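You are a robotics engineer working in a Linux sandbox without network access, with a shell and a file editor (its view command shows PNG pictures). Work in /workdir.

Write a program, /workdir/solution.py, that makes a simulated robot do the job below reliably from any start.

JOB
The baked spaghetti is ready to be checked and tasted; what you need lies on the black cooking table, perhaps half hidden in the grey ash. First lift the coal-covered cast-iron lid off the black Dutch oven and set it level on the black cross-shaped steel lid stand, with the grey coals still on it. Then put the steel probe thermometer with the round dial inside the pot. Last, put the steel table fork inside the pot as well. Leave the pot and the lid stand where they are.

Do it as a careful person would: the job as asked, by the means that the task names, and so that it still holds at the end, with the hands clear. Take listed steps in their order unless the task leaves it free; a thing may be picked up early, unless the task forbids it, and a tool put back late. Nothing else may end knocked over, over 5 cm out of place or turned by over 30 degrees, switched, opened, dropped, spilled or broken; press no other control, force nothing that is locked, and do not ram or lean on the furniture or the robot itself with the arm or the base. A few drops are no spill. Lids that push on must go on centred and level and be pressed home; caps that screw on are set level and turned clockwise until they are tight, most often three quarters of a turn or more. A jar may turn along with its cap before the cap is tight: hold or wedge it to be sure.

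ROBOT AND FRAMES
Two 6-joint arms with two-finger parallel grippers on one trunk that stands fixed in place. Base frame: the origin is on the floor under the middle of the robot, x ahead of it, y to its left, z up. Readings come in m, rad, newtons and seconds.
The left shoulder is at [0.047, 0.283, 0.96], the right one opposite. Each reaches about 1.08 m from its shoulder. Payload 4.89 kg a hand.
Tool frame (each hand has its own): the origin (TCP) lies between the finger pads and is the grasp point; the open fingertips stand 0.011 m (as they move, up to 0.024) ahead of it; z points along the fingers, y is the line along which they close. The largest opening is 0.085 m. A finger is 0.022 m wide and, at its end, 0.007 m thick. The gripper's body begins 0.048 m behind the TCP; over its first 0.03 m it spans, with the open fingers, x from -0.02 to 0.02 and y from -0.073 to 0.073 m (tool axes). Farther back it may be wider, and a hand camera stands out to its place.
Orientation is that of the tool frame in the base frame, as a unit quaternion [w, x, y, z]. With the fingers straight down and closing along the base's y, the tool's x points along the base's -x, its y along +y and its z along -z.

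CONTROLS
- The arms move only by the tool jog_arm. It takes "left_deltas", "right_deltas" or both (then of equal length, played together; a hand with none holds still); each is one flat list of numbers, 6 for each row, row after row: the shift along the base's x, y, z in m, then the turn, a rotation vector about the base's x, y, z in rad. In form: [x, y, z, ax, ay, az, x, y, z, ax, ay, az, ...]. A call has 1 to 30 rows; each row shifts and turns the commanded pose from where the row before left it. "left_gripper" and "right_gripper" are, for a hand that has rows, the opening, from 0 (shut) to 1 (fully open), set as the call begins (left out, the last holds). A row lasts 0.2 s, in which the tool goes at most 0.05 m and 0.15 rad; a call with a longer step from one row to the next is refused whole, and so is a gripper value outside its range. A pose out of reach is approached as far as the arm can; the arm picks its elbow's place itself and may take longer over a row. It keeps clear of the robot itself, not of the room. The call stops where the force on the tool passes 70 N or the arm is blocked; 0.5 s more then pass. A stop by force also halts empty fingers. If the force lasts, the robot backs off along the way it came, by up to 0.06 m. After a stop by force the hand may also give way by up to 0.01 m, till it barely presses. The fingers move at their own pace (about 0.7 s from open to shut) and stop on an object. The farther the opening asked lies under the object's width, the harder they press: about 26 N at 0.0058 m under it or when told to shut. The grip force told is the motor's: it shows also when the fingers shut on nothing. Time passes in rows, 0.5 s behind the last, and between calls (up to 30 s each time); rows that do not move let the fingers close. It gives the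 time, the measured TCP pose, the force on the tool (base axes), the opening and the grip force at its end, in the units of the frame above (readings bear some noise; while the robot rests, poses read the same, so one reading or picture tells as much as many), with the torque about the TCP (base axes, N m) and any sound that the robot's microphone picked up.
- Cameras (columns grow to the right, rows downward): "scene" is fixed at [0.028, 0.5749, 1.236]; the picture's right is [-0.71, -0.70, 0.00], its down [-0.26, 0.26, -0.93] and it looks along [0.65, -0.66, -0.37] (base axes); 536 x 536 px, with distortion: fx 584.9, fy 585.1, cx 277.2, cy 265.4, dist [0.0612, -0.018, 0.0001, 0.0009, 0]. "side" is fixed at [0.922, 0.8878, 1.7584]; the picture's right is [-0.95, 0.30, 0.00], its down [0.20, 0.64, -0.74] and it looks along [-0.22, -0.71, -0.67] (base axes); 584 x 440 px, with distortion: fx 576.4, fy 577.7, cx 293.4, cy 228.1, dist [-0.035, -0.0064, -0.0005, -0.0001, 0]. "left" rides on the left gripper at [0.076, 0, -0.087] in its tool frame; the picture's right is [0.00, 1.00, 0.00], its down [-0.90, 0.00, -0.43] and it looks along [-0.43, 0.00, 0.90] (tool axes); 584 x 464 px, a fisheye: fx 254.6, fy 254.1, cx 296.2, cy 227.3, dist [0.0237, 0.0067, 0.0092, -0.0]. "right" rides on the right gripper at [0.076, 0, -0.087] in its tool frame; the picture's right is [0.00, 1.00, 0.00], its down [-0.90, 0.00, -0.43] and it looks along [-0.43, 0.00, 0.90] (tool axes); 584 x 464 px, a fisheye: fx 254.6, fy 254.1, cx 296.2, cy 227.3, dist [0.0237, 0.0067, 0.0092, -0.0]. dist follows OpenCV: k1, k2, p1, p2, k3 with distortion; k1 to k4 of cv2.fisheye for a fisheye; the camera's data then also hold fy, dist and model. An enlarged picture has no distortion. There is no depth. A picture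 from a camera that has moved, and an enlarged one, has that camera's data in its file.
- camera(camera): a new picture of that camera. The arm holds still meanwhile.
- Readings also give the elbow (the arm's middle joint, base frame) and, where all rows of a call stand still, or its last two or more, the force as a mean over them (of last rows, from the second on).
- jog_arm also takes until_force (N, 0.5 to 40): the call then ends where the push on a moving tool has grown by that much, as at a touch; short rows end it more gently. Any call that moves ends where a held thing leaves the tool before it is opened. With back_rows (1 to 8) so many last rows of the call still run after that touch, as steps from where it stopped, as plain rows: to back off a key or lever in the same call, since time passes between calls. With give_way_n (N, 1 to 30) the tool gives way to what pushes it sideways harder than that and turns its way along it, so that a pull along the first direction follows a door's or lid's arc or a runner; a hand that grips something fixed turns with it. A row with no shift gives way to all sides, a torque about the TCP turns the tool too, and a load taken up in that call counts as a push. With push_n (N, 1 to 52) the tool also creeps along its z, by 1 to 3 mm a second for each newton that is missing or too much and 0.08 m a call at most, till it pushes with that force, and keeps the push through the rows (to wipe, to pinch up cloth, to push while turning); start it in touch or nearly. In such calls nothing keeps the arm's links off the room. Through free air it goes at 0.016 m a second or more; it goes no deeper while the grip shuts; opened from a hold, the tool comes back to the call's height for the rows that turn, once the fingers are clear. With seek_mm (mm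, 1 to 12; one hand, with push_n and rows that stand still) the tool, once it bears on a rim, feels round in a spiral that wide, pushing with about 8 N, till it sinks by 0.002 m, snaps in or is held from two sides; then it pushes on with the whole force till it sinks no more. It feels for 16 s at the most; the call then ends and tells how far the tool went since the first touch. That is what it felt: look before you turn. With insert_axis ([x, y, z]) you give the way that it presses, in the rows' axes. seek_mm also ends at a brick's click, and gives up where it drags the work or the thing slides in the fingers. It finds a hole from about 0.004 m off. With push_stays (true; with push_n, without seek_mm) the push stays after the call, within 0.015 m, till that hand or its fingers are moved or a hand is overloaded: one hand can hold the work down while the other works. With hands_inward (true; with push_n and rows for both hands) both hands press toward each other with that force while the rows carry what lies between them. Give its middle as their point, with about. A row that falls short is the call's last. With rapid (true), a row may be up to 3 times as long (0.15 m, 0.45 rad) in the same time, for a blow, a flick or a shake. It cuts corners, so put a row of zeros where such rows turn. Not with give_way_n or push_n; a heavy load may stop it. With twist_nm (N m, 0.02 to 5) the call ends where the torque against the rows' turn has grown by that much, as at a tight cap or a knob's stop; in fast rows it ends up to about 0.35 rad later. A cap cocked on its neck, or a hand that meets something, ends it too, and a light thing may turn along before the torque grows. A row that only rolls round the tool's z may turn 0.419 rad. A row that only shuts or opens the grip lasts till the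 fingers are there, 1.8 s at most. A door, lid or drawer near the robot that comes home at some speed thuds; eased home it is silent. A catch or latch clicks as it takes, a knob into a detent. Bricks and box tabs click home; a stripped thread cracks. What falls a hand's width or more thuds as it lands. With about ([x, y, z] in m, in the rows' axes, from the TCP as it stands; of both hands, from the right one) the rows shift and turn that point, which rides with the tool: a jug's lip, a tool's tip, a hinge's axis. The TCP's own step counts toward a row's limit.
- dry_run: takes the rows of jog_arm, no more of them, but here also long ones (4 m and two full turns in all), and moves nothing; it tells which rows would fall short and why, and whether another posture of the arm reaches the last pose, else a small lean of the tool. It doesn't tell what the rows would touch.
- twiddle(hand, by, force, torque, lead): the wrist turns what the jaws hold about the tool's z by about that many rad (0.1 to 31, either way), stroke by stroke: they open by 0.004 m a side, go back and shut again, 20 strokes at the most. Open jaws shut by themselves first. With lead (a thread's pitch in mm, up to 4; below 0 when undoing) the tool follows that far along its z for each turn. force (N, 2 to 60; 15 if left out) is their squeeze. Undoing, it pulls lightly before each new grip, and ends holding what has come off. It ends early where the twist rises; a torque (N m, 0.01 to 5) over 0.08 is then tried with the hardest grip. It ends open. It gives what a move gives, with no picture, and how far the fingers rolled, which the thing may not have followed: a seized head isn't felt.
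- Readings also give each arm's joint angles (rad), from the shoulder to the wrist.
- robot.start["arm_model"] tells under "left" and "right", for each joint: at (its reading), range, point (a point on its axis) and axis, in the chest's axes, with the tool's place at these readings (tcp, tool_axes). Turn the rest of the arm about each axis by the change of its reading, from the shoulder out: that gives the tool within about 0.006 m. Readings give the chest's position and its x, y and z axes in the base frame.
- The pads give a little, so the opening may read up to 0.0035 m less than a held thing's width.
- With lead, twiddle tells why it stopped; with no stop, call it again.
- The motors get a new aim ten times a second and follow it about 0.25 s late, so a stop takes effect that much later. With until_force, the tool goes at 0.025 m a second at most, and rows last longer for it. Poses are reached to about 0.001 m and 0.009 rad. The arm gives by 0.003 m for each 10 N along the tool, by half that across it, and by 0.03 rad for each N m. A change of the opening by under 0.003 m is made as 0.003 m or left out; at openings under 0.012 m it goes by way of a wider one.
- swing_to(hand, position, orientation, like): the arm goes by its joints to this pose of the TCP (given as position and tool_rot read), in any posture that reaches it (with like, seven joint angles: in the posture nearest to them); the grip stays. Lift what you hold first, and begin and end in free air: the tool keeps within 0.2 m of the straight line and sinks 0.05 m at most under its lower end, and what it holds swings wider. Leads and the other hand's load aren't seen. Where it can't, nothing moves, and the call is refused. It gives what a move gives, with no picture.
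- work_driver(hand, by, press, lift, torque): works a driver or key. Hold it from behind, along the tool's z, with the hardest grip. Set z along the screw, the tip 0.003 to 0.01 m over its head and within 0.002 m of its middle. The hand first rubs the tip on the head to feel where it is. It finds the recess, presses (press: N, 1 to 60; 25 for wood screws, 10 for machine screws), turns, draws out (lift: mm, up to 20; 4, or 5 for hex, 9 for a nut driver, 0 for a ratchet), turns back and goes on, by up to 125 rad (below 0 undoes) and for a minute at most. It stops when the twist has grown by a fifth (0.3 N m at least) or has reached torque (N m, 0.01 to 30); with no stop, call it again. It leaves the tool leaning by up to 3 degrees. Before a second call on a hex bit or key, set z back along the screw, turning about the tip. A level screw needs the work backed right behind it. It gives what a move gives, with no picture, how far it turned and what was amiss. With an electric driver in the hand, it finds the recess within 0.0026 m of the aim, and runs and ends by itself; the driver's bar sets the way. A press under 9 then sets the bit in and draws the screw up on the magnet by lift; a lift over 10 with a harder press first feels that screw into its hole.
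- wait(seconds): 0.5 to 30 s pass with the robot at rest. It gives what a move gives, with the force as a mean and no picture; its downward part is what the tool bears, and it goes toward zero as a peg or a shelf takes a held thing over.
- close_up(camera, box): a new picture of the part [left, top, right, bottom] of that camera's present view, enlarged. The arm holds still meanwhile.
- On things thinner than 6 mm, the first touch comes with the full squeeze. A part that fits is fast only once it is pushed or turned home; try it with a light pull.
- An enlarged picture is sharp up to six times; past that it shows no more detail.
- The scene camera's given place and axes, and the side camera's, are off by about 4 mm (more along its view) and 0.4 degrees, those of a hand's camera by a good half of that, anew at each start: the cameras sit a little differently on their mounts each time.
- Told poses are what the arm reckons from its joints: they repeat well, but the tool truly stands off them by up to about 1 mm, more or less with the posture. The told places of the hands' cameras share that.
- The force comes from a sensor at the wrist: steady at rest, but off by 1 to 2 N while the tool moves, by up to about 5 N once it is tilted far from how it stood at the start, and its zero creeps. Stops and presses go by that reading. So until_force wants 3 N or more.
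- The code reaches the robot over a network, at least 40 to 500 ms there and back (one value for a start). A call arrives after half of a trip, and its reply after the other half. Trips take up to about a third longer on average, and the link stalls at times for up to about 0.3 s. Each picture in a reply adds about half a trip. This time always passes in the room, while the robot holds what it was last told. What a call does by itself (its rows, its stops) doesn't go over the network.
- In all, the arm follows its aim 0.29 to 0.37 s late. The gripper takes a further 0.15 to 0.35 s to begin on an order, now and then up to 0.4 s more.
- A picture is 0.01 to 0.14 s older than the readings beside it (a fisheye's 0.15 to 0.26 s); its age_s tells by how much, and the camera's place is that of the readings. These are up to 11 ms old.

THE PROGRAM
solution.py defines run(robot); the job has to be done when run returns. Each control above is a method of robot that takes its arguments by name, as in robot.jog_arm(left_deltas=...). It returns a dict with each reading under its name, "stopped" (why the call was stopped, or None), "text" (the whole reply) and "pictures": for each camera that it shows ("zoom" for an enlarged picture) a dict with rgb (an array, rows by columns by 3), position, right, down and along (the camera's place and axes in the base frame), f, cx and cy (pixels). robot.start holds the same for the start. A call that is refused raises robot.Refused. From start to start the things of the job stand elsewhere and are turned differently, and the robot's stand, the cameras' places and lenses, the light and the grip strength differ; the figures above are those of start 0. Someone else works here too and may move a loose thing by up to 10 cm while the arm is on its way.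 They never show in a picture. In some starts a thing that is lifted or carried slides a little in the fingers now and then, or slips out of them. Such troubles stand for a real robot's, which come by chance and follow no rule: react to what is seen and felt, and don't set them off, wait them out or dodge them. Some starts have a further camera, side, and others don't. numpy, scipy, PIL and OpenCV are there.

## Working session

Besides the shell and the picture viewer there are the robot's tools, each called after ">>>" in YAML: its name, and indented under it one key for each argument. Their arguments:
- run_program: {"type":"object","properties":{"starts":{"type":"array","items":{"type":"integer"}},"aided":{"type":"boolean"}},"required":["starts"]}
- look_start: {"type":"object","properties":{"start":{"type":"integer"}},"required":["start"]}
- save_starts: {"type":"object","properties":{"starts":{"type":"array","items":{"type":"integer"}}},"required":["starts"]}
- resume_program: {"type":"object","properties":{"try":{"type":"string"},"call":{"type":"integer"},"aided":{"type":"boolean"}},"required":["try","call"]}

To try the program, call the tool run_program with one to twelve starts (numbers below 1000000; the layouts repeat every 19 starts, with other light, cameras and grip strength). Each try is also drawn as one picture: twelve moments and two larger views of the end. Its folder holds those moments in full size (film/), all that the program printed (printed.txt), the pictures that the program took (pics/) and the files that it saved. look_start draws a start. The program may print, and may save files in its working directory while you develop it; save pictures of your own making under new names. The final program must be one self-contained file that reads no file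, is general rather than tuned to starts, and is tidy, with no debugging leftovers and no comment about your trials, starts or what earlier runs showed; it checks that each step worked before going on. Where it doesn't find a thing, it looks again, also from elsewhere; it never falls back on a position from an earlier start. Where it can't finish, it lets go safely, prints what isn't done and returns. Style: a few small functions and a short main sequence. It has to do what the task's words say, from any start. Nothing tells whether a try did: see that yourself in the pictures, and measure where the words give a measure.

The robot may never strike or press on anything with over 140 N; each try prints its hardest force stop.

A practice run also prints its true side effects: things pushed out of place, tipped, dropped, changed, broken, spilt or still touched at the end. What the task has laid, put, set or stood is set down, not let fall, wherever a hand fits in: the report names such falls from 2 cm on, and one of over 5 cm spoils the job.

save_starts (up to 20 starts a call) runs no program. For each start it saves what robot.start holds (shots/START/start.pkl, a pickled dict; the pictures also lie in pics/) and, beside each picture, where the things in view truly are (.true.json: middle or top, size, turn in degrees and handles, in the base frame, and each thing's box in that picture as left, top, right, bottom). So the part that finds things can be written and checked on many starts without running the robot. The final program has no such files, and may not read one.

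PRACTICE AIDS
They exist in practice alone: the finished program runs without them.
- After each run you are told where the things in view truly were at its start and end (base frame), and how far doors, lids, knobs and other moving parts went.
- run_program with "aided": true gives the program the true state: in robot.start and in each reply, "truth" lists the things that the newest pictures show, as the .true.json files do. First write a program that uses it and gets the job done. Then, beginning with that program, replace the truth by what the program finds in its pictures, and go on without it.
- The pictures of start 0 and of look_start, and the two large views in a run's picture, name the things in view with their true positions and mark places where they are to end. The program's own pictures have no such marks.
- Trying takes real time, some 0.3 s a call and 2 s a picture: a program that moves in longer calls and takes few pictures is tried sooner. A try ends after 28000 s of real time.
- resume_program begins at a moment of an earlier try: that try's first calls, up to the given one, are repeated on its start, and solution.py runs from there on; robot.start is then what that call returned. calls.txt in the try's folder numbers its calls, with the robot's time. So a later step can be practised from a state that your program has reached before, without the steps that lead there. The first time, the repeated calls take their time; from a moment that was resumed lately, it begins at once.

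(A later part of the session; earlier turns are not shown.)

View /workdir/runs/031_start97/seq.png

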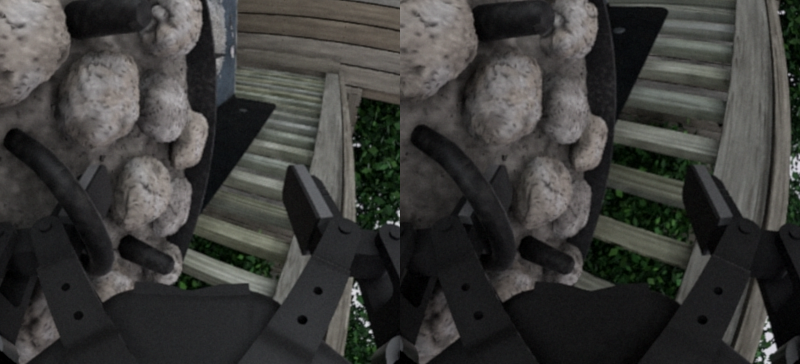

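```bash
cd /workdir && for d in runs/02[6-9]_start*; do echo "$(basename $d) L$(( ${d##*start} % 19 )) $(grep -m1 'plan lid' $d/trace.txt | cut -c12-) $(grep -m1 'again lid' $d/trace.txt | sed 's/.*ERR//') $(grep 'found lid \[' $d/trace.txt | tail -1| sed 's/.*ERR//')"; done | sort -k2,2V | cut -c1-130; ls *.py *.md *.txt 2>/dev/null
```

```text
026_start38 L0  right [-90.  90.  60. 115.]  [-0.  -1.4 -4.2] 0.8  [-0.5  0.6 -3.4] -0.6
028_start76 L0  right [-90.  90.  60. 115.]  [-0.4  2.6  0.6] 0.4  [-0.  -0.5 -0.9] 0.0
029_start95 L0  right [-90.  90.  60. 115.]  [-0.1 -1.1 -1. ] 0.4  [-0.9 -0.1 -0.6] 0.7
026_start58 L1  left [ 90. -90.  66.   0.]  [ 0.5 -0.3  0.6] 0.1  [-0.5 -1.4 -1.9] -0.0
029_start96 L1  left [ 90. -90.  66.   0.]  [-0.1  1.2 -6. ] -0.2  [-0.5 -1.5 -2.9] -0.2
027_start59 L2  right [-90.  90.  60. -60.]  [-0.5 -1.1 -1.5] -0.5  [-0.5 -1.2  3.2] -0.3
028_start78 L2  right [-90.  90.  60. -60.]  [ 0.5 -0.8 -1. ] -0.1  [ 1.1  0.6 -4.9] -0.5
029_start97 L2  right [-90.  90.  60. -60.]  [-0.1 -1.4 -1. ] -0.4  [ 3.5 -4.  -9. ] 2.1
027_start60 L3  right [-90.  90.  60. 110.]  [ 0.1 -0.6 -3. ] 0.5  [-2.2 -1.1 -1.1] 0.4
026_start42 L4  right [-90.  90.  60.  25.]  [-0.4 -0.4 -2.5] 0.1  [-0.6  2.5 -1.4] 0.6
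028_start80 L4  right [-90. -90.  60.  25.]  [ 0.7 -0.6 -4. ] 0.1  [ 1.5  1.8 -2.9] -0.3
029_start99 L4  right [-90.  90.  60.  25.]  [ 1.1 -1.  -3.5] 0.2  [ 1.1  1.3 -3.3] 0.2
027_start62 L5  left [-90. -90.  66.   0.]  [-0.1  0.4  0. ] -0.3  [ 0.2 -0.7 -4.5] 0.1
028_start81 L5  left [-90. -90.  66.   0.]  [-1.  -0.6 -1. ] -0.3  [-1.8 -0.9 -4.4] 0.3
029_start100 L5  left [-90. -90.  66.   0.]  [-0.5  1.1 -0.5] 0.3  [-0.  -0.1  0.7] 0.1
027_start63 L6  right [-90.  90.  60. -60.]  [-1.2  0.3 -2. ] 0.4  [ 0.9 -0.3 -1.9] -0.2
028_start82 L6  right [-90.  90.  60. -60.]  [-0.5  0.  -2.5] -0.2  [ 0.6  1.3 -3. ] -0.7
029_start101 L6  right [-90.  90.  60. -65.]  [ 0.1  0.9 -1.6] 0.4  [ 1.   0.5 -4.9] 0.0
027_start64 L7  right [90. 90. 60. 30.]  [-1.2  0.5 -1.5] 0.5  [-0.7  0.9  0.4] 0.1
027_start65 L8  right [90. 90. 63. 15.]  [-0.4 -0.6 -1. ] 0.1  [-0.9 -0.4 -2.4] 0.2
029_start103 L8  right [90. 90. 63. 15.]  [-1.1 -0.9 -2. ] 0.1  [-1.5 -0.8 -4.5] -0.3
027_start66 L9  right [ 90. -90.  60.  30.]  [ 0.6  0.3 -1.5] 0.6  [ 0.2 -1.8  0.7] -0.3
028_start66 L9  right [ 90. -90.  60.  30.]  [ 0.7  0.8 -1. ] 0.6  [ 0.2 -1.8  0.4] 0.1
029_start104 L9  right [ 90. -90.  60.  35.]  [-1.1 -1.1 -1.5] 0.0  [ 0.1  1.4 -6.1] -0.3
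026_start48 L10  left [ 90. -90.  63.   0.]  [ 0.1  0.4 -0.3] -0.2  [-0.5 -0.4  1.4] 0.2
028_start86 L10  left [ 90. -90.  63.   0.]  [-1.  -0.1  1. ] -0.2  [-0.8 -0.4 -1.9] 0.2
029_start105 L10  left [90. 90. 63.  0.]  [-0.1  2.1  0.1] -0.4  [ 0.7 -0.2 -0.1] 0.8
027_start68 L11  right [-90. -90.  66.  50.]  [-1.3  0.1 -2.5] -0.0  [-0.  -1.9 -5.4] 0.6
028_start87 L11  right [-90. -90.  66.  50.]  [0.2 1.4 0.5] -0.0  [-1.4 -1.  -4.8] 1.1
027_start69 L12  right [-90. -90.  60.  30.]  [-0.5 -0.1 -1.5] -0.2  [-1.1  0.6  0.4] 0.0
029_start107 L12  right [-90. -90.  60.  30.]  [-0.5 -1.  -1.5] 0.5  [-0.5  2.9 -7.8] 0.5
027_start70 L13  right [-90.  90.  66. -60.]  [ 0.9 -0.7 -2. ] -0.1  [0.1 1.1 3.2] 0.6
027_start71 L14  right [-90.  90.  60. 110.]  [ 1.  -0.8 -0.3] 0.1  [-0.9 -2.3 -4.4] 0.1
029_start109 L14  right [-90.  90.  60. 115.]  [ 1.4 -0.8 -4.5] 0.2  [-1.   0.5 -3.8] 0.3
027_start72 L15  right [-90. -90.  66.  15.]  [-0.   0.4 -3.5] -0.2  [-0.9 -1.1 -4.4] -0.6
028_start72 L15  right [-90. -90.  66.  15.]  [-0.1  0.4 -3. ] -0.2  [-1.6 -0.7 -3.5] -0.1
028_start73 L16  right [ 90. -90.  66.  50.]  [-0.3 -0.5 -1.5] 0.5  [-0.9  0.3  4.4] 0.1
029_start111 L16  right [ 90. -90.  66.  50.]  [-1.3  1.4 -2. ] 0.9  [-1.6 -0.6 -4.5] 0.5
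028_start74 L17  left [ 90. -90.  66.   0.]  [-0.3 -0.9 -2. ] 0.0  [0.  0.3 1. ] -0.5
028_start75 L18  right [-90.  90.  63.  25.]  [ 0.4  0.8 -1.5] 0.2  [-0.1  0.5 -4.5] -0.1
base.py
clean.py
conv.py
data.py
dev.py
e1.py
e10.py
e11.py
e12.py
e13.py
e14.py
e2.py
e3.py
e4.py
e5.py
e6.py
e7.py
e8.py
e9.py
kin.py
mont.py
moved.py
ortho.py
plan2.py
pot.py
see.py
solution.py
sub.py
summ.py
t1.py
t10.py
t11.py
t12.py
t13.py
t14.py
t15.py
t16.py
t2.py
t3.py
t4.py
t5.py
t6.py
t7.py
t8.py
t9.py
trace.txt
```

```bash
cd /workdir && cat base.py | head -80; for i in 1 2 3 4 5 6 7 8 9 10 11 12 13 14; do echo "--- e$i"; cat e$i.py | cut -c1-190 | head -24; done | head -330
```

```text
import numpy as np, cv2, pickle
from scipy.spatial.transform import Rotation as Rot
np.set_printoptions(precision=4,suppress=True,linewidth=200)
def q2R(q): return Rot.from_quat([q[1],q[2],q[3],q[0]])
def R2q(R):
    q=R.as_quat(); return [float(q[3]),float(q[0]),float(q[1]),float(q[2])]
DOWN=Rot.from_matrix([[-1,0,0],[0,1,0],[0,0,-1]])
def rz(a): return Rot.from_rotvec([0,0,a])
def ry(a): return Rot.from_rotvec([0,a,0])
def rx(a): return Rot.from_rotvec([a,0,0])
class Arm:
    def __init__(s,robot,name):
        s.r=robot; s.n=name; s.upd(robot.start); s.sync()
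    def upd(s,o):
        s.o=o; s.mp=np.array(o[s.n+'_position']); s.mR=q2R(o[s.n+'_tool_rot'])
        s.f=np.array(o[s.n+'_force']); s.t=np.array(o[s.n+'_wrist_torque']); s.gap=o[s.n+'_finger_gap']; s.gf=o[s.n+'_grasp_force']
    def sync(s): s.p=s.mp.copy(); s.R=s.mR
    def go(s,p=None,R=None,grip=None,step=0.04,rstep=0.12,still=0,verbose=True,**kw):
        p=s.p if p is None else np.array(p,float); R=s.R if R is None else R
        d=p-s.p; w=(R*s.R.inv()).as_rotvec()
        n=max(1,int(np.ceil(max(np.linalg.norm(d)/step,np.linalg.norm(w)/rstep))))
        rows=[list(d/n)+list(w/n)]*n+[[0]*6]*still
        while rows:
            a={s.n+'_deltas':[float(x) for r in rows[:30] for x in r]}; rows=rows[30:]
            if grip is not None: a[s.n+'_gripper']=grip
            o=s.r.jog_arm(**a,**kw); s.upd(o)
            if o['stopped']: break
        s.p=p; s.R=R
        if o['stopped']: s.sync()
        if verbose: print(s.mp,'e',((s.mp-p)*1000).round(1),'f',s.f,'tq',s.t,'gap',s.gap,'gf',s.gf,(o['stopped'] or '')[25:60])
        return o
def truth(o,name):
    for t in o.get('truth',[]):
        if t['name']==name: return t
def project(c,P):
    P=np.atleast_2d(P)-c['position']
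    x,y,z=P@c['right'],P@c['down'],P@c['along']
    d=c.get('dist'); m=c.get('model')
    if m=='fisheye':
        r=np.hypot(x,y)+1e-12; th=np.arctan2(r,z); t2=th*th
        k=th*(1+t2*(d[0]+t2*(d[1]+t2*(d[2]+t2*d[3]))))/r; u,v=x*k,y*k
    else:
        u,v=x/z,y/z
        if m=='radial':
            r2=u*u+v*v; k=1+r2*(d[0]+r2*(d[1]+r2*d[4]))
            u,v=u*k+2*d[2]*u*v+d[3]*(r2+2*u*u),v*k+d[2]*(r2+2*v*v)+2*d[3]*u*v
    return np.stack([c['f']*u+c['cx'],c.get('fy',c['f'])*v+c['cy']],-1)
def zoom(robot,cam,c,P,half):
    u,v=project(c,P)[0]
    h,w=c['rgb'].shape[:2]
    b=[int(max(0,u-half)),int(max(0,v-half)),int(min(w,u+half)),int(min(h,v+half))]
    o=robot.close_up(camera=cam,box=b); z=o['pictures']['zoom']
    pass
    return z
def path(s,poses,grip=None,still=0,verbose=True,**kw):
    rows=[];p,R=s.p,s.R
    for p2,R2 in poses:
        rows.append(list(p2-p)+list((R2*R.inv()).as_rotvec())); p,R=p2,R2
    rows+=[[0]*6]*still
    while rows:
        a={s.n+'_deltas':[float(x) for r in rows[:30] for x in r]}; rows=rows[30:]
        if grip is not None: a[s.n+'_gripper']=grip
        o=s.r.jog_arm(**a,**kw); s.upd(o)
        if o['stopped']: break
    s.p=p; s.R=R
    if o['stopped']: s.sync()
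    if verbose: print(s.mp,'e',((s.mp-p)*1000).round(1),'phi %.1f'%np.degrees(np.arccos(-s.mR.apply([0,0,1])[2])),'f',s.f,'tq',s.t,'gap',s.gap,'gf',s.gf,(o['stopped'] or '')[25:60])
    return o
def turn(s,pivot,w,n,shift=np.zeros(3),**kw):
    return path(s,[(pivot+Rot.from_rotvec(w*k/n).apply(s.p-pivot)+np.array(shift)*k/n,Rot.from_rotvec(w*k/n)*s.R) for k in range(1,n+1)],**kw)
--- e1
def run(robot):
    s=robot.start
    print([t['name'] for t in s['truth']])
    L=Arm(robot,'left'); R=Arm(robot,'right')
    h=np.array(truth(s,'dutch oven lid')['handles'][0])
    zoom(robot,'scene',s['pictures']['scene'],h,45)
    zoom(robot,'scene',s['pictures']['scene'],truth(s,'probe thermometer')['centre'],45)
    zoom(robot,'scene',s['pictures']['scene'],truth(s,'fork')['centre'],60)
    zoom(robot,'scene',s['pictures']['scene'],truth(s,'lid stand top')['top'],80)
    o=R.go(h+[-0.08,0,0.12]); print(o['text'])
    c=robot.camera(camera='right')['pictures']['right']
    zoom(robot,'right',c,h,70)
    R.go(h+[0,0,0.08],rz(np.pi/2)*DOWN,grip=0.4)
    robot.camera(camera='right')
    R.go(h+[0,0,0.0],step=0.02,until_force=10)
    robot.camera(camera='right')
    zoom(robot,'scene',s['pictures']['scene'],h,45)
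    R.go(grip=0,still=6)
    zoom(robot,'scene',s['pictures']['scene'],h,45)
    for k in range(6):
        R.go(R.p+[0,0,0.005],still=3)
    o=robot.camera(camera='scene'); print(truth(o,'dutch oven lid'))
    R.go(R.p+[0,0,0.03],step=0.01,still=3)
    o=robot.camera(camera='scene'); print(truth(o,'dutch oven lid'))
--- e2
def run(robot):
    s=robot.start
    L=Arm(robot,'left'); R=Arm(robot,'right')
    h=np.array(truth(s,'dutch oven lid')['handles'][0])
    # side-on pictures of the lid
    R.go([0.42,-0.18,1.0],ry(-1.0)*rz(np.pi)*DOWN if False else ry(-0.9)*DOWN,grip=0)
    c=robot.camera(camera='right')['pictures']['right']
    zoom(robot,'right',c,h-[0,0,0.05],130)
    zoom(robot,'right',c,h,40)
    R.go(h+[-0.03,0,0.08],DOWN,grip=0)
    # probe lid surface
    R.go(h+[-0.03,0,0.0]); R.go(h+[-0.03,0,-0.05],step=0.003,until_force=4)
    R.go(h+[-0.03,0,0.06])
    R.go(h+[0,0,0.06]); R.go(h+[0,0,0.0],step=0.003,until_force=4)
    R.go(h+[0,0,0.06])
    R.go(h+[-0.085,0,0.06]); R.go(h+[-0.085,0,-0.0],step=0.003,until_force=4)
    R.go(h+[-0.085,0,0.06])
    R.go(h+[-0.165,0,0.06]); R.go(h+[-0.165,0,-0.03],step=0.003,until_force=4)
    z=R.mp[2]
    R.go(h+[-0.165,0,0.06],rz(np.pi/2)*DOWN,grip=0.25)
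    R.go([h[0]-0.163,h[1],z-0.018],step=0.005,until_force=8)
    robot.camera(camera='right')
    R.go(grip=0,still=5)
    zoom(robot,'scene',s['pictures']['scene'],R.mp,45)
--- e3
def run(robot):
    s=robot.start
    L=Arm(robot,'left'); R=Arm(robot,'right')
    lid=truth(s,'dutch oven lid')
    h=np.array(lid['handles'][0]); yaw=np.radians(lid['yaw'])
    yaw=(yaw+np.pi/2)%np.pi-np.pi/2
    R.go(h+[0,0,0.06],rz(yaw)*DOWN,grip=0.28)
    R.go(h+[0,0,-0.01],step=0.02)
    R.go(h+[0,0,-0.03],step=0.002,until_force=5)
    R.go(grip=0,still=6)
    robot.camera(camera='right')
    zoom(robot,'scene',s['pictures']['scene'],h,45)
    for k in range(7):
        o=R.go(R.p+[0,0,0.005],still=3)
        if o['stopped']: break
    o=robot.camera(camera='scene'); print(truth(o,'dutch oven lid'))
    zoom(robot,'scene',s['pictures']['scene'],h+[0,0,0.02],45)
    R.go(R.p+[0,0,-0.035],step=0.005,until_force=40)
    R.go(grip=0.3,still=4)
    R.go(R.p+[0,0,0.15])
--- e4
def run(robot):
    s=robot.start
    L=Arm(robot,'left'); R=Arm(robot,'right')
    lid=truth(s,'dutch oven lid')
    h=np.array(lid['handles'][0]); yaw=np.radians(lid['yaw'])
    th=np.radians(57)
    Rg=rz(yaw+np.pi/2)*ry(-th)*rz(np.pi/2)*DOWN
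    z=Rg.apply([0,0,1])
    g=h-0.008*z
    R.go(g-0.08*z+[0,0,0.03],Rg,grip=0.25,verbose=False)
    R.go(g-0.03*z,step=0.02,verbose=False)
    R.go(g,step=0.004,until_force=6)
    R.go(grip=0,still=6)
    robot.camera(camera='right')
    zoom(robot,'scene',s['pictures']['scene'],h,65)
    for k in range(7):
        o=R.go(R.p+[0,0,0.005],still=3)
        if o['stopped']: break
    o=robot.camera(camera='scene'); print(truth(o,'dutch oven lid'))
    zoom(robot,'scene',s['pictures']['scene'],h+[0,0,0.02],110)
    R.go(g,step=0.005,verbose=False)
    R.go(grip=0.25,still=4,verbose=False)
    R.go(R.p-0.05*z,verbose=False)
--- e5
def drag(R,d):
    R.go(R.p+0.03*d,step=0.003,until_force=5,verbose=False)
    for k in range(8):
        R.go(R.p+0.001*d,still=2,verbose=False)
        if -R.f@d>12: break
    print('pressed',R.f,R.gap)
    for k in range(3): R.go(R.p+[0,0,0.004],step=0.001,still=2)
    R.go(R.p-0.006*d,verbose=False)
def run(robot):
    s=robot.start
    L=Arm(robot,'left'); R=Arm(robot,'right')
    lid=truth(s,'dutch oven lid')
    h=np.array(lid['handles'][0]); yaw=np.radians(lid['yaw'])
    n=rz(yaw).apply([0,-1,0])
    Rg=rz(yaw)*DOWN
    print('pad')
    R.go(h+[0,0,0.06],Rg,grip=0.3,verbose=False); R.go(h+[0,0,-0.005],verbose=False)
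    drag(R,n)
    print('back')
    R.go(h+[0,0,0.05],verbose=False); R.go(h+[0,0,0.05]-0.025*n,grip=0,still=4,verbose=False); R.go(h+[0,0,-0.003]-0.025*n,verbose=False)
    drag(R,n)
    print('side')
    R.go(h+[0,0,0.05]-0.025*n,verbose=False); R.go(R=rz(yaw-np.pi/2)*DOWN,verbose=False); R.go(h+[0,0,-0.003]-0.025*n,verbose=False)
    drag(R,n)
--- e6
def run(robot):
    s=robot.start
    L=Arm(robot,'left'); R=Arm(robot,'right')
    lid=truth(s,'dutch oven lid')
    h=np.array(lid['handles'][0]); yaw=np.radians(lid['yaw'])
    th=np.radians(46)
    Rg=rz(yaw+np.pi/2)*ry(-th)*rz(np.pi/2)*DOWN
    z=Rg.apply([0,0,1]); h=h-[0,0,0.001]
    R.go(h-0.08*z+[0,0,0.03],Rg,grip=0.25,verbose=False)
    R.go(h-0.035*z,step=0.02,still=3)
    R.go(h,step=0.004,until_force=6)
    R.go(grip=0.17,still=4)
    R.go(h+0.03*z,step=0.002,until_force=8)
    print('s',(R.mp-h)@z+0.0238)
    zoom(robot,'scene',s['pictures']['scene'],h,50)
    R.go(grip=0,still=6)
    g=R.p.copy()
    c=robot.camera(camera='right')['pictures']['right']
    zoom(robot,'right',c,h,70)
    zoom(robot,'scene',s['pictures']['scene'],h,50)
    for k in range(7):
        o=R.go(R.p+[0,0,0.005],still=3)
        if o['stopped']: break
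    o=robot.camera(camera='scene'); print(truth(o,'dutch oven lid'))
--- e7
def tl(robot):
    o=robot.camera(camera='scene'); t=truth(o,'dutch oven lid'); print('LID',t['centre'],t['yaw'],t['tilt'],t['handles']); return np.array(t['handles'][0])
def run(robot):
    s=robot.start
    R=Arm(robot,'right')
    lid=truth(s,'dutch oven lid')
    h=np.array(lid['handles'][0]); yaw=np.radians(lid['yaw'])
    H=(yaw+np.pi)%np.pi-np.pi/2
    th=np.radians(55)
    Rg=rz(H)*ry(-th)*rz(np.pi/2)*DOWN
    z=Rg.apply([0,0,1]); y=Rg.apply([0,1,0]); y=y*np.sign(y[2]); fw=rz(H).apply([1,0,0]); ax=rz(H).apply([0,-1,0])
    g=h+0.033*y+0.007*z
    R.go(g-0.06*z+[0,0,0.03],Rg,grip=1,verbose=False)
    R.go(g-0.03*z,step=0.02,still=3)
    R.go(g,step=0.004,until_force=6)
    zoom(robot,'scene',s['pictures']['scene'],h,60)
    for k in range(8):
        f0=R.f.copy()
        turn(R,h,ax*0.035,2,still=2)
        if R.f[2]-f0[2]>2.5: break
    c=robot.camera(camera='right')['pictures']['right']
    zoom(robot,'scene',s['pictures']['scene'],h,60)
    edge=h-0.155*fw+[0,0,-0.045]
    for k in range(6):
--- e8
def tl(robot):
    o=robot.camera(camera='scene'); t=truth(o,'dutch oven lid'); print('LID',t['centre'],t['yaw'],t['tilt'],end=' '); return np.array(t['handles'][0])
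def run(robot):
    s=robot.start
    R=Arm(robot,'right')
    lid=truth(s,'dutch oven lid')
    h=np.array(lid['handles'][0]); yaw=np.radians(lid['yaw'])
    H=(yaw+np.pi)%np.pi-np.pi/2
    leg=yaw>0
    th=np.radians(58)
    Rg=rz(H)*ry(-th)*rz(np.pi/2)*DOWN
    z=Rg.apply([0,0,1]); y=Rg.apply([0,1,0]); y=y*np.sign(y[2]); fw=rz(H).apply([1,0,0]); ax=rz(H).apply([0,-1,0])
    S=0.035 if leg else 0.018
    g=h+0.034*y+(S-0.011)*z
    R.go(g-0.07*z+[0,0,0.03],Rg,grip=1,verbose=False)
    R.go(g-(S+0.01)*z,step=0.02,still=3)
    R.go(g,step=0.004,until_force=6,still=2)
    f0=R.f.copy()
    for k in range(8):
        turn(R,h,ax*0.05,2,still=2)
        if np.linalg.norm(R.f-f0)>6: break
    c=robot.camera(camera='right')['pictures']['right']
    zoom(robot,'scene',s['pictures']['scene'],h,60)
    def rel():
--- e9
def tl(robot):
    o=robot.camera(camera='scene'); t=truth(o,'dutch oven lid'); print('LID',t['centre'],t['yaw'],t['tilt'],end=' '); return np.array(t['handles'][0])
def run(robot):
    s=robot.start
    R=Arm(robot,'right'); L=Arm(robot,'left')
    lid=truth(s,'dutch oven lid')
    h=np.array(lid['handles'][0]); yaw=np.radians(lid['yaw'])
    H=(yaw+np.pi)%np.pi-np.pi/2
    L.go(h+[-0.05,0.25,0.12],rx(-0.9)*rz(-np.pi/2)*DOWN,verbose=False)
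    th=np.radians(52)
    Rg=rz(H)*ry(-th)*rz(np.pi/2)*DOWN
    z=Rg.apply([0,0,1]); y=Rg.apply([0,1,0]); y=y*np.sign(y[2]); fw=rz(H).apply([1,0,0]); ax=rz(H).apply([0,-1,0])
    S=0.036
    g=h+0.034*y+(S-0.011)*z
    R.go(g-0.07*z+[0,0,0.03],Rg,grip=1,verbose=False)
    R.go(g-(S+0.01)*z,step=0.02,still=3)
    def pic():
        c=robot.camera(camera='left')['pictures']['left']; zoom(robot,'left',c,h-0.03*fw,90)
    R.go(g,step=0.004,until_force=6,still=2)
    pic()
    f0=R.f.copy()
    for k in range(10):
        turn(R,h,ax*0.05,2,still=2)
        if k%2: pic()
--- e10
def run(robot):
    s=robot.start
    R=Arm(robot,'right'); L=Arm(robot,'left')
    th=np.array(truth(s,'probe thermometer')['centre']); fk=np.array(truth(s,'fork')['centre']); st=np.array(truth(s,'lid stand top')['top'])
    R.go([0.45,-0.45,1.2],verbose=False)
    def view(P,H,tilt,dist,rad):
        Rg=rz(H)*ry(-tilt)*DOWN
        cam=P-Rg.apply([0,0,dist])
        L.go(cam-Rg.apply([0.076,0,-0.087]),Rg,still=2,verbose=False)
        c=robot.camera(camera='left')['pictures']['left']; zoom(robot,'left',c,P,rad/dist*255)
    view(st,0,0.3,0.35,0.16)
    view(fk+[0,0.21,0],0,0,0.3,0.12)
    view(fk,0,0,0.3,0.12)
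    view(fk,-1.5,0.8,0.3,0.12)
    view(th,-1.5,0.8,0.3,0.08)
    view(th,0,0,0.3,0.08)
    view(th,0,0.9,0.3,0.08)
    view(fk,0,0.7,0.3,0.12)
--- e11
def tl(robot):
    o=robot.camera(camera='scene'); t=truth(o,'dutch oven lid'); print('LID',t['centre'],t['yaw'],t['tilt'],end=' '); return np.array(t['handles'][0])
def run(robot):
    s=robot.start
    R=Arm(robot,'right')
    lid=truth(s,'dutch oven lid')
    h=np.array(lid['handles'][0]); h[2]=0.8865; yaw=np.radians(lid['yaw'])
    H=(yaw+np.pi)%np.pi-np.pi/2
    th=np.radians(57)
    Rg=rz(H)*ry(-th)*rz(np.pi/2)*DOWN
    z=Rg.apply([0,0,1]); y=Rg.apply([0,1,0]); y=y*np.sign(y[2]); fw=rz(H).apply([1,0,0]); ax=rz(H).apply([0,-1,0])
    S=0.028
    def rel(hh=h): print('bar',(R.mR.inv().apply(hh-R.mp)*1000).round(1))
    g=h+0.032*y+(S-0.011)*z
    R.go(g-0.07*z+[0,0,0.03],Rg,grip=1,verbose=False)
    R.go(g-(S+0.01)*z,step=0.02,still=3,verbose=False)
    R.go(g,step=0.004,until_force=6,still=2)
    R.go(g+0.015*y,step=0.0008,until_force=4); rel()
    R.go(R.p-0.001*y,still=2)
    R.go(R.p+0.022*z,step=0.0008,until_force=5); rel()
    R.go(R.p-0.002*z,still=2)
    piv=R.p-0.036*y-0.028*z
    turn(R,piv,ax*np.radians(10),5,still=2)
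    turn(R,piv,ax*np.radians(10),5,still=2)
--- e12
def trace(w,a,g,r):
    if r['stopped']: print(r['stopped'][20:100])
def run(robot):
    L,R=Arm(robot,'left'),Arm(robot,'right')
    def probe(p,H,tilt,z0,roll=np.pi/2):
        g=tool_pose([*p,z0],H,tilt,roll)
        R.move(shifted(g,0.2*UP),g,speed=0.15)
        for k in range(45):
            ok=R.move(shifted(R.aim,-0.002*UP),speed=0.02)
            e=(R.pose-R.aim)[2,3]
            if not ok or e>0.0022: break
        P=R.posture(R.pose[None])[2][:,0]
        print(k,ok,'e %.4f'%e,'cuff',P[11].round(3),'knee',P[17].round(3),'cap',P[18].round(3),'elbow',P[0].round(2),R.force)
        R.move(shifted(R.aim,-0.012*UP),speed=0.01)
        R.aim=R.pose
        R.move(shifted(R.pose,0.2*UP))
    probe([0.86,-0.35],0,85*DEG,0.87)
    probe([0.98,-0.44],0,85*DEG,0.87)
    probe([0.97,-0.44],0,68*DEG,0.82)
    probe([0.84,-0.35],0,68*DEG,0.82)
--- e13
def trace(w,a,g,r):
    if r['stopped']: print(r['stopped'][30:80])
def run(robot):
    L,R=Arm(robot,'left'),Arm(robot,'right')
    def at(cuff,H,tilt,roll=np.pi/2):
        g=tool_pose(np.array(cuff)+[0.2,0.1,0.1],H,tilt,roll)
        for i in range(30): g=shifted(g,cuff-R.posture(g[None])[2][11,0])
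        return g
    def probe(cuff,H,tilt,n=30,push=True):
        g=at(cuff,H,tilt)
        R.move(shifted(g,0.15*UP),g,speed=0.15)
        e0=(R.pose-R.aim)[2,3]
        for k in range(n):
            ok=R.move(shifted(R.aim,-0.002*UP),speed=0.02)
            e=(R.pose-R.aim)[2,3]
            if not ok or np.linalg.norm((R.pose-R.aim)[:3,3])>0.0025: break
        P=R.posture(R.pose[None])[2][:,0]
        print(k,ok,'e %.4f'%e,'cuff',P[11].round(3),'knee',P[17].round(3),'pitch %.0f'%np.degrees(np.arcsin((P[0,2]-P[11,2])/0.392)))
        if push:
            R.move(shifted(R.aim,-0.012*UP),speed=0.01)
            R.aim=R.pose
        R.move(shifted(R.pose,0.15*UP))
    L.park()
    R.move(tool_pose([0.75,-0.2,1.2],0.2,60*DEG,np.pi/2),speed=0.15)
--- e14
def trace(w,a,g,r):
    if r['stopped']: print(r['stopped'][30:80])
def run(robot):
    R,L=Arm(robot,'left'),Arm(robot,'right')
    def at(knee,H,tilt,i,roll=-np.pi/2):
        g=tool_pose(np.array(knee)+[0.2,0.1,0.1],H,tilt,roll)
        for k in range(30): g=shifted(g,knee-R.posture(g[None])[2][i,0])
        return g
    def probe(cuff,H,tilt,n=30,i=17):
        g=at(cuff,H,tilt,i)
        R.move(shifted(g,0.15*UP),g,speed=0.15)
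        for k in range(n):
            ok=R.move(shifted(R.aim,-0.002*UP),speed=0.02)
            e=(R.pose-R.aim)[2,3]
            if not ok or np.linalg.norm((R.pose-R.aim)[:3,3])>0.0025: break
        P=R.posture(R.pose[None])[2][:,0]
        print(k,ok,'e %.4f'%e,'cuff',P[11].round(3),'knee',P[17].round(3),'tilt %.0f'%np.degrees(tilt))
        if k<n-1:
            R.move(shifted(R.aim,-0.012*UP),speed=0.01)
```

```bash
cd /workdir && for d in runs/00[2-9]_* runs/01[0-9]_*; do echo "--- $d $(wc -l < $d/printed.txt)"; done | head -60
```

```text
--- runs/002_start0 45
--- runs/003_start0 25
--- runs/004_start0 15
--- runs/005_start7 10
--- runs/006_start1 1
--- runs/006_start10 1
--- runs/006_start19 1
--- runs/006_start2 1
--- runs/006_start26 1
--- runs/006_start3 1
--- runs/006_start4 1
--- runs/006_start5 1
--- runs/006_start6 1
--- runs/006_start7 1
--- runs/006_start8 1
--- runs/006_start9 1
--- runs/007_start0 22
--- runs/008_start26 14
--- runs/009_start19 37
--- runs/010_start19 26
--- runs/010_start26 21
--- runs/011_start7 14
--- runs/012_start0 0
--- runs/013_start0 20
--- runs/013_start13 20
--- runs/014_start0 58
--- runs/015_start10 20
--- runs/016_start10 8
--- runs/017_start6 9
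--- runs/018_start9 10
--- runs/019_start0 60
```

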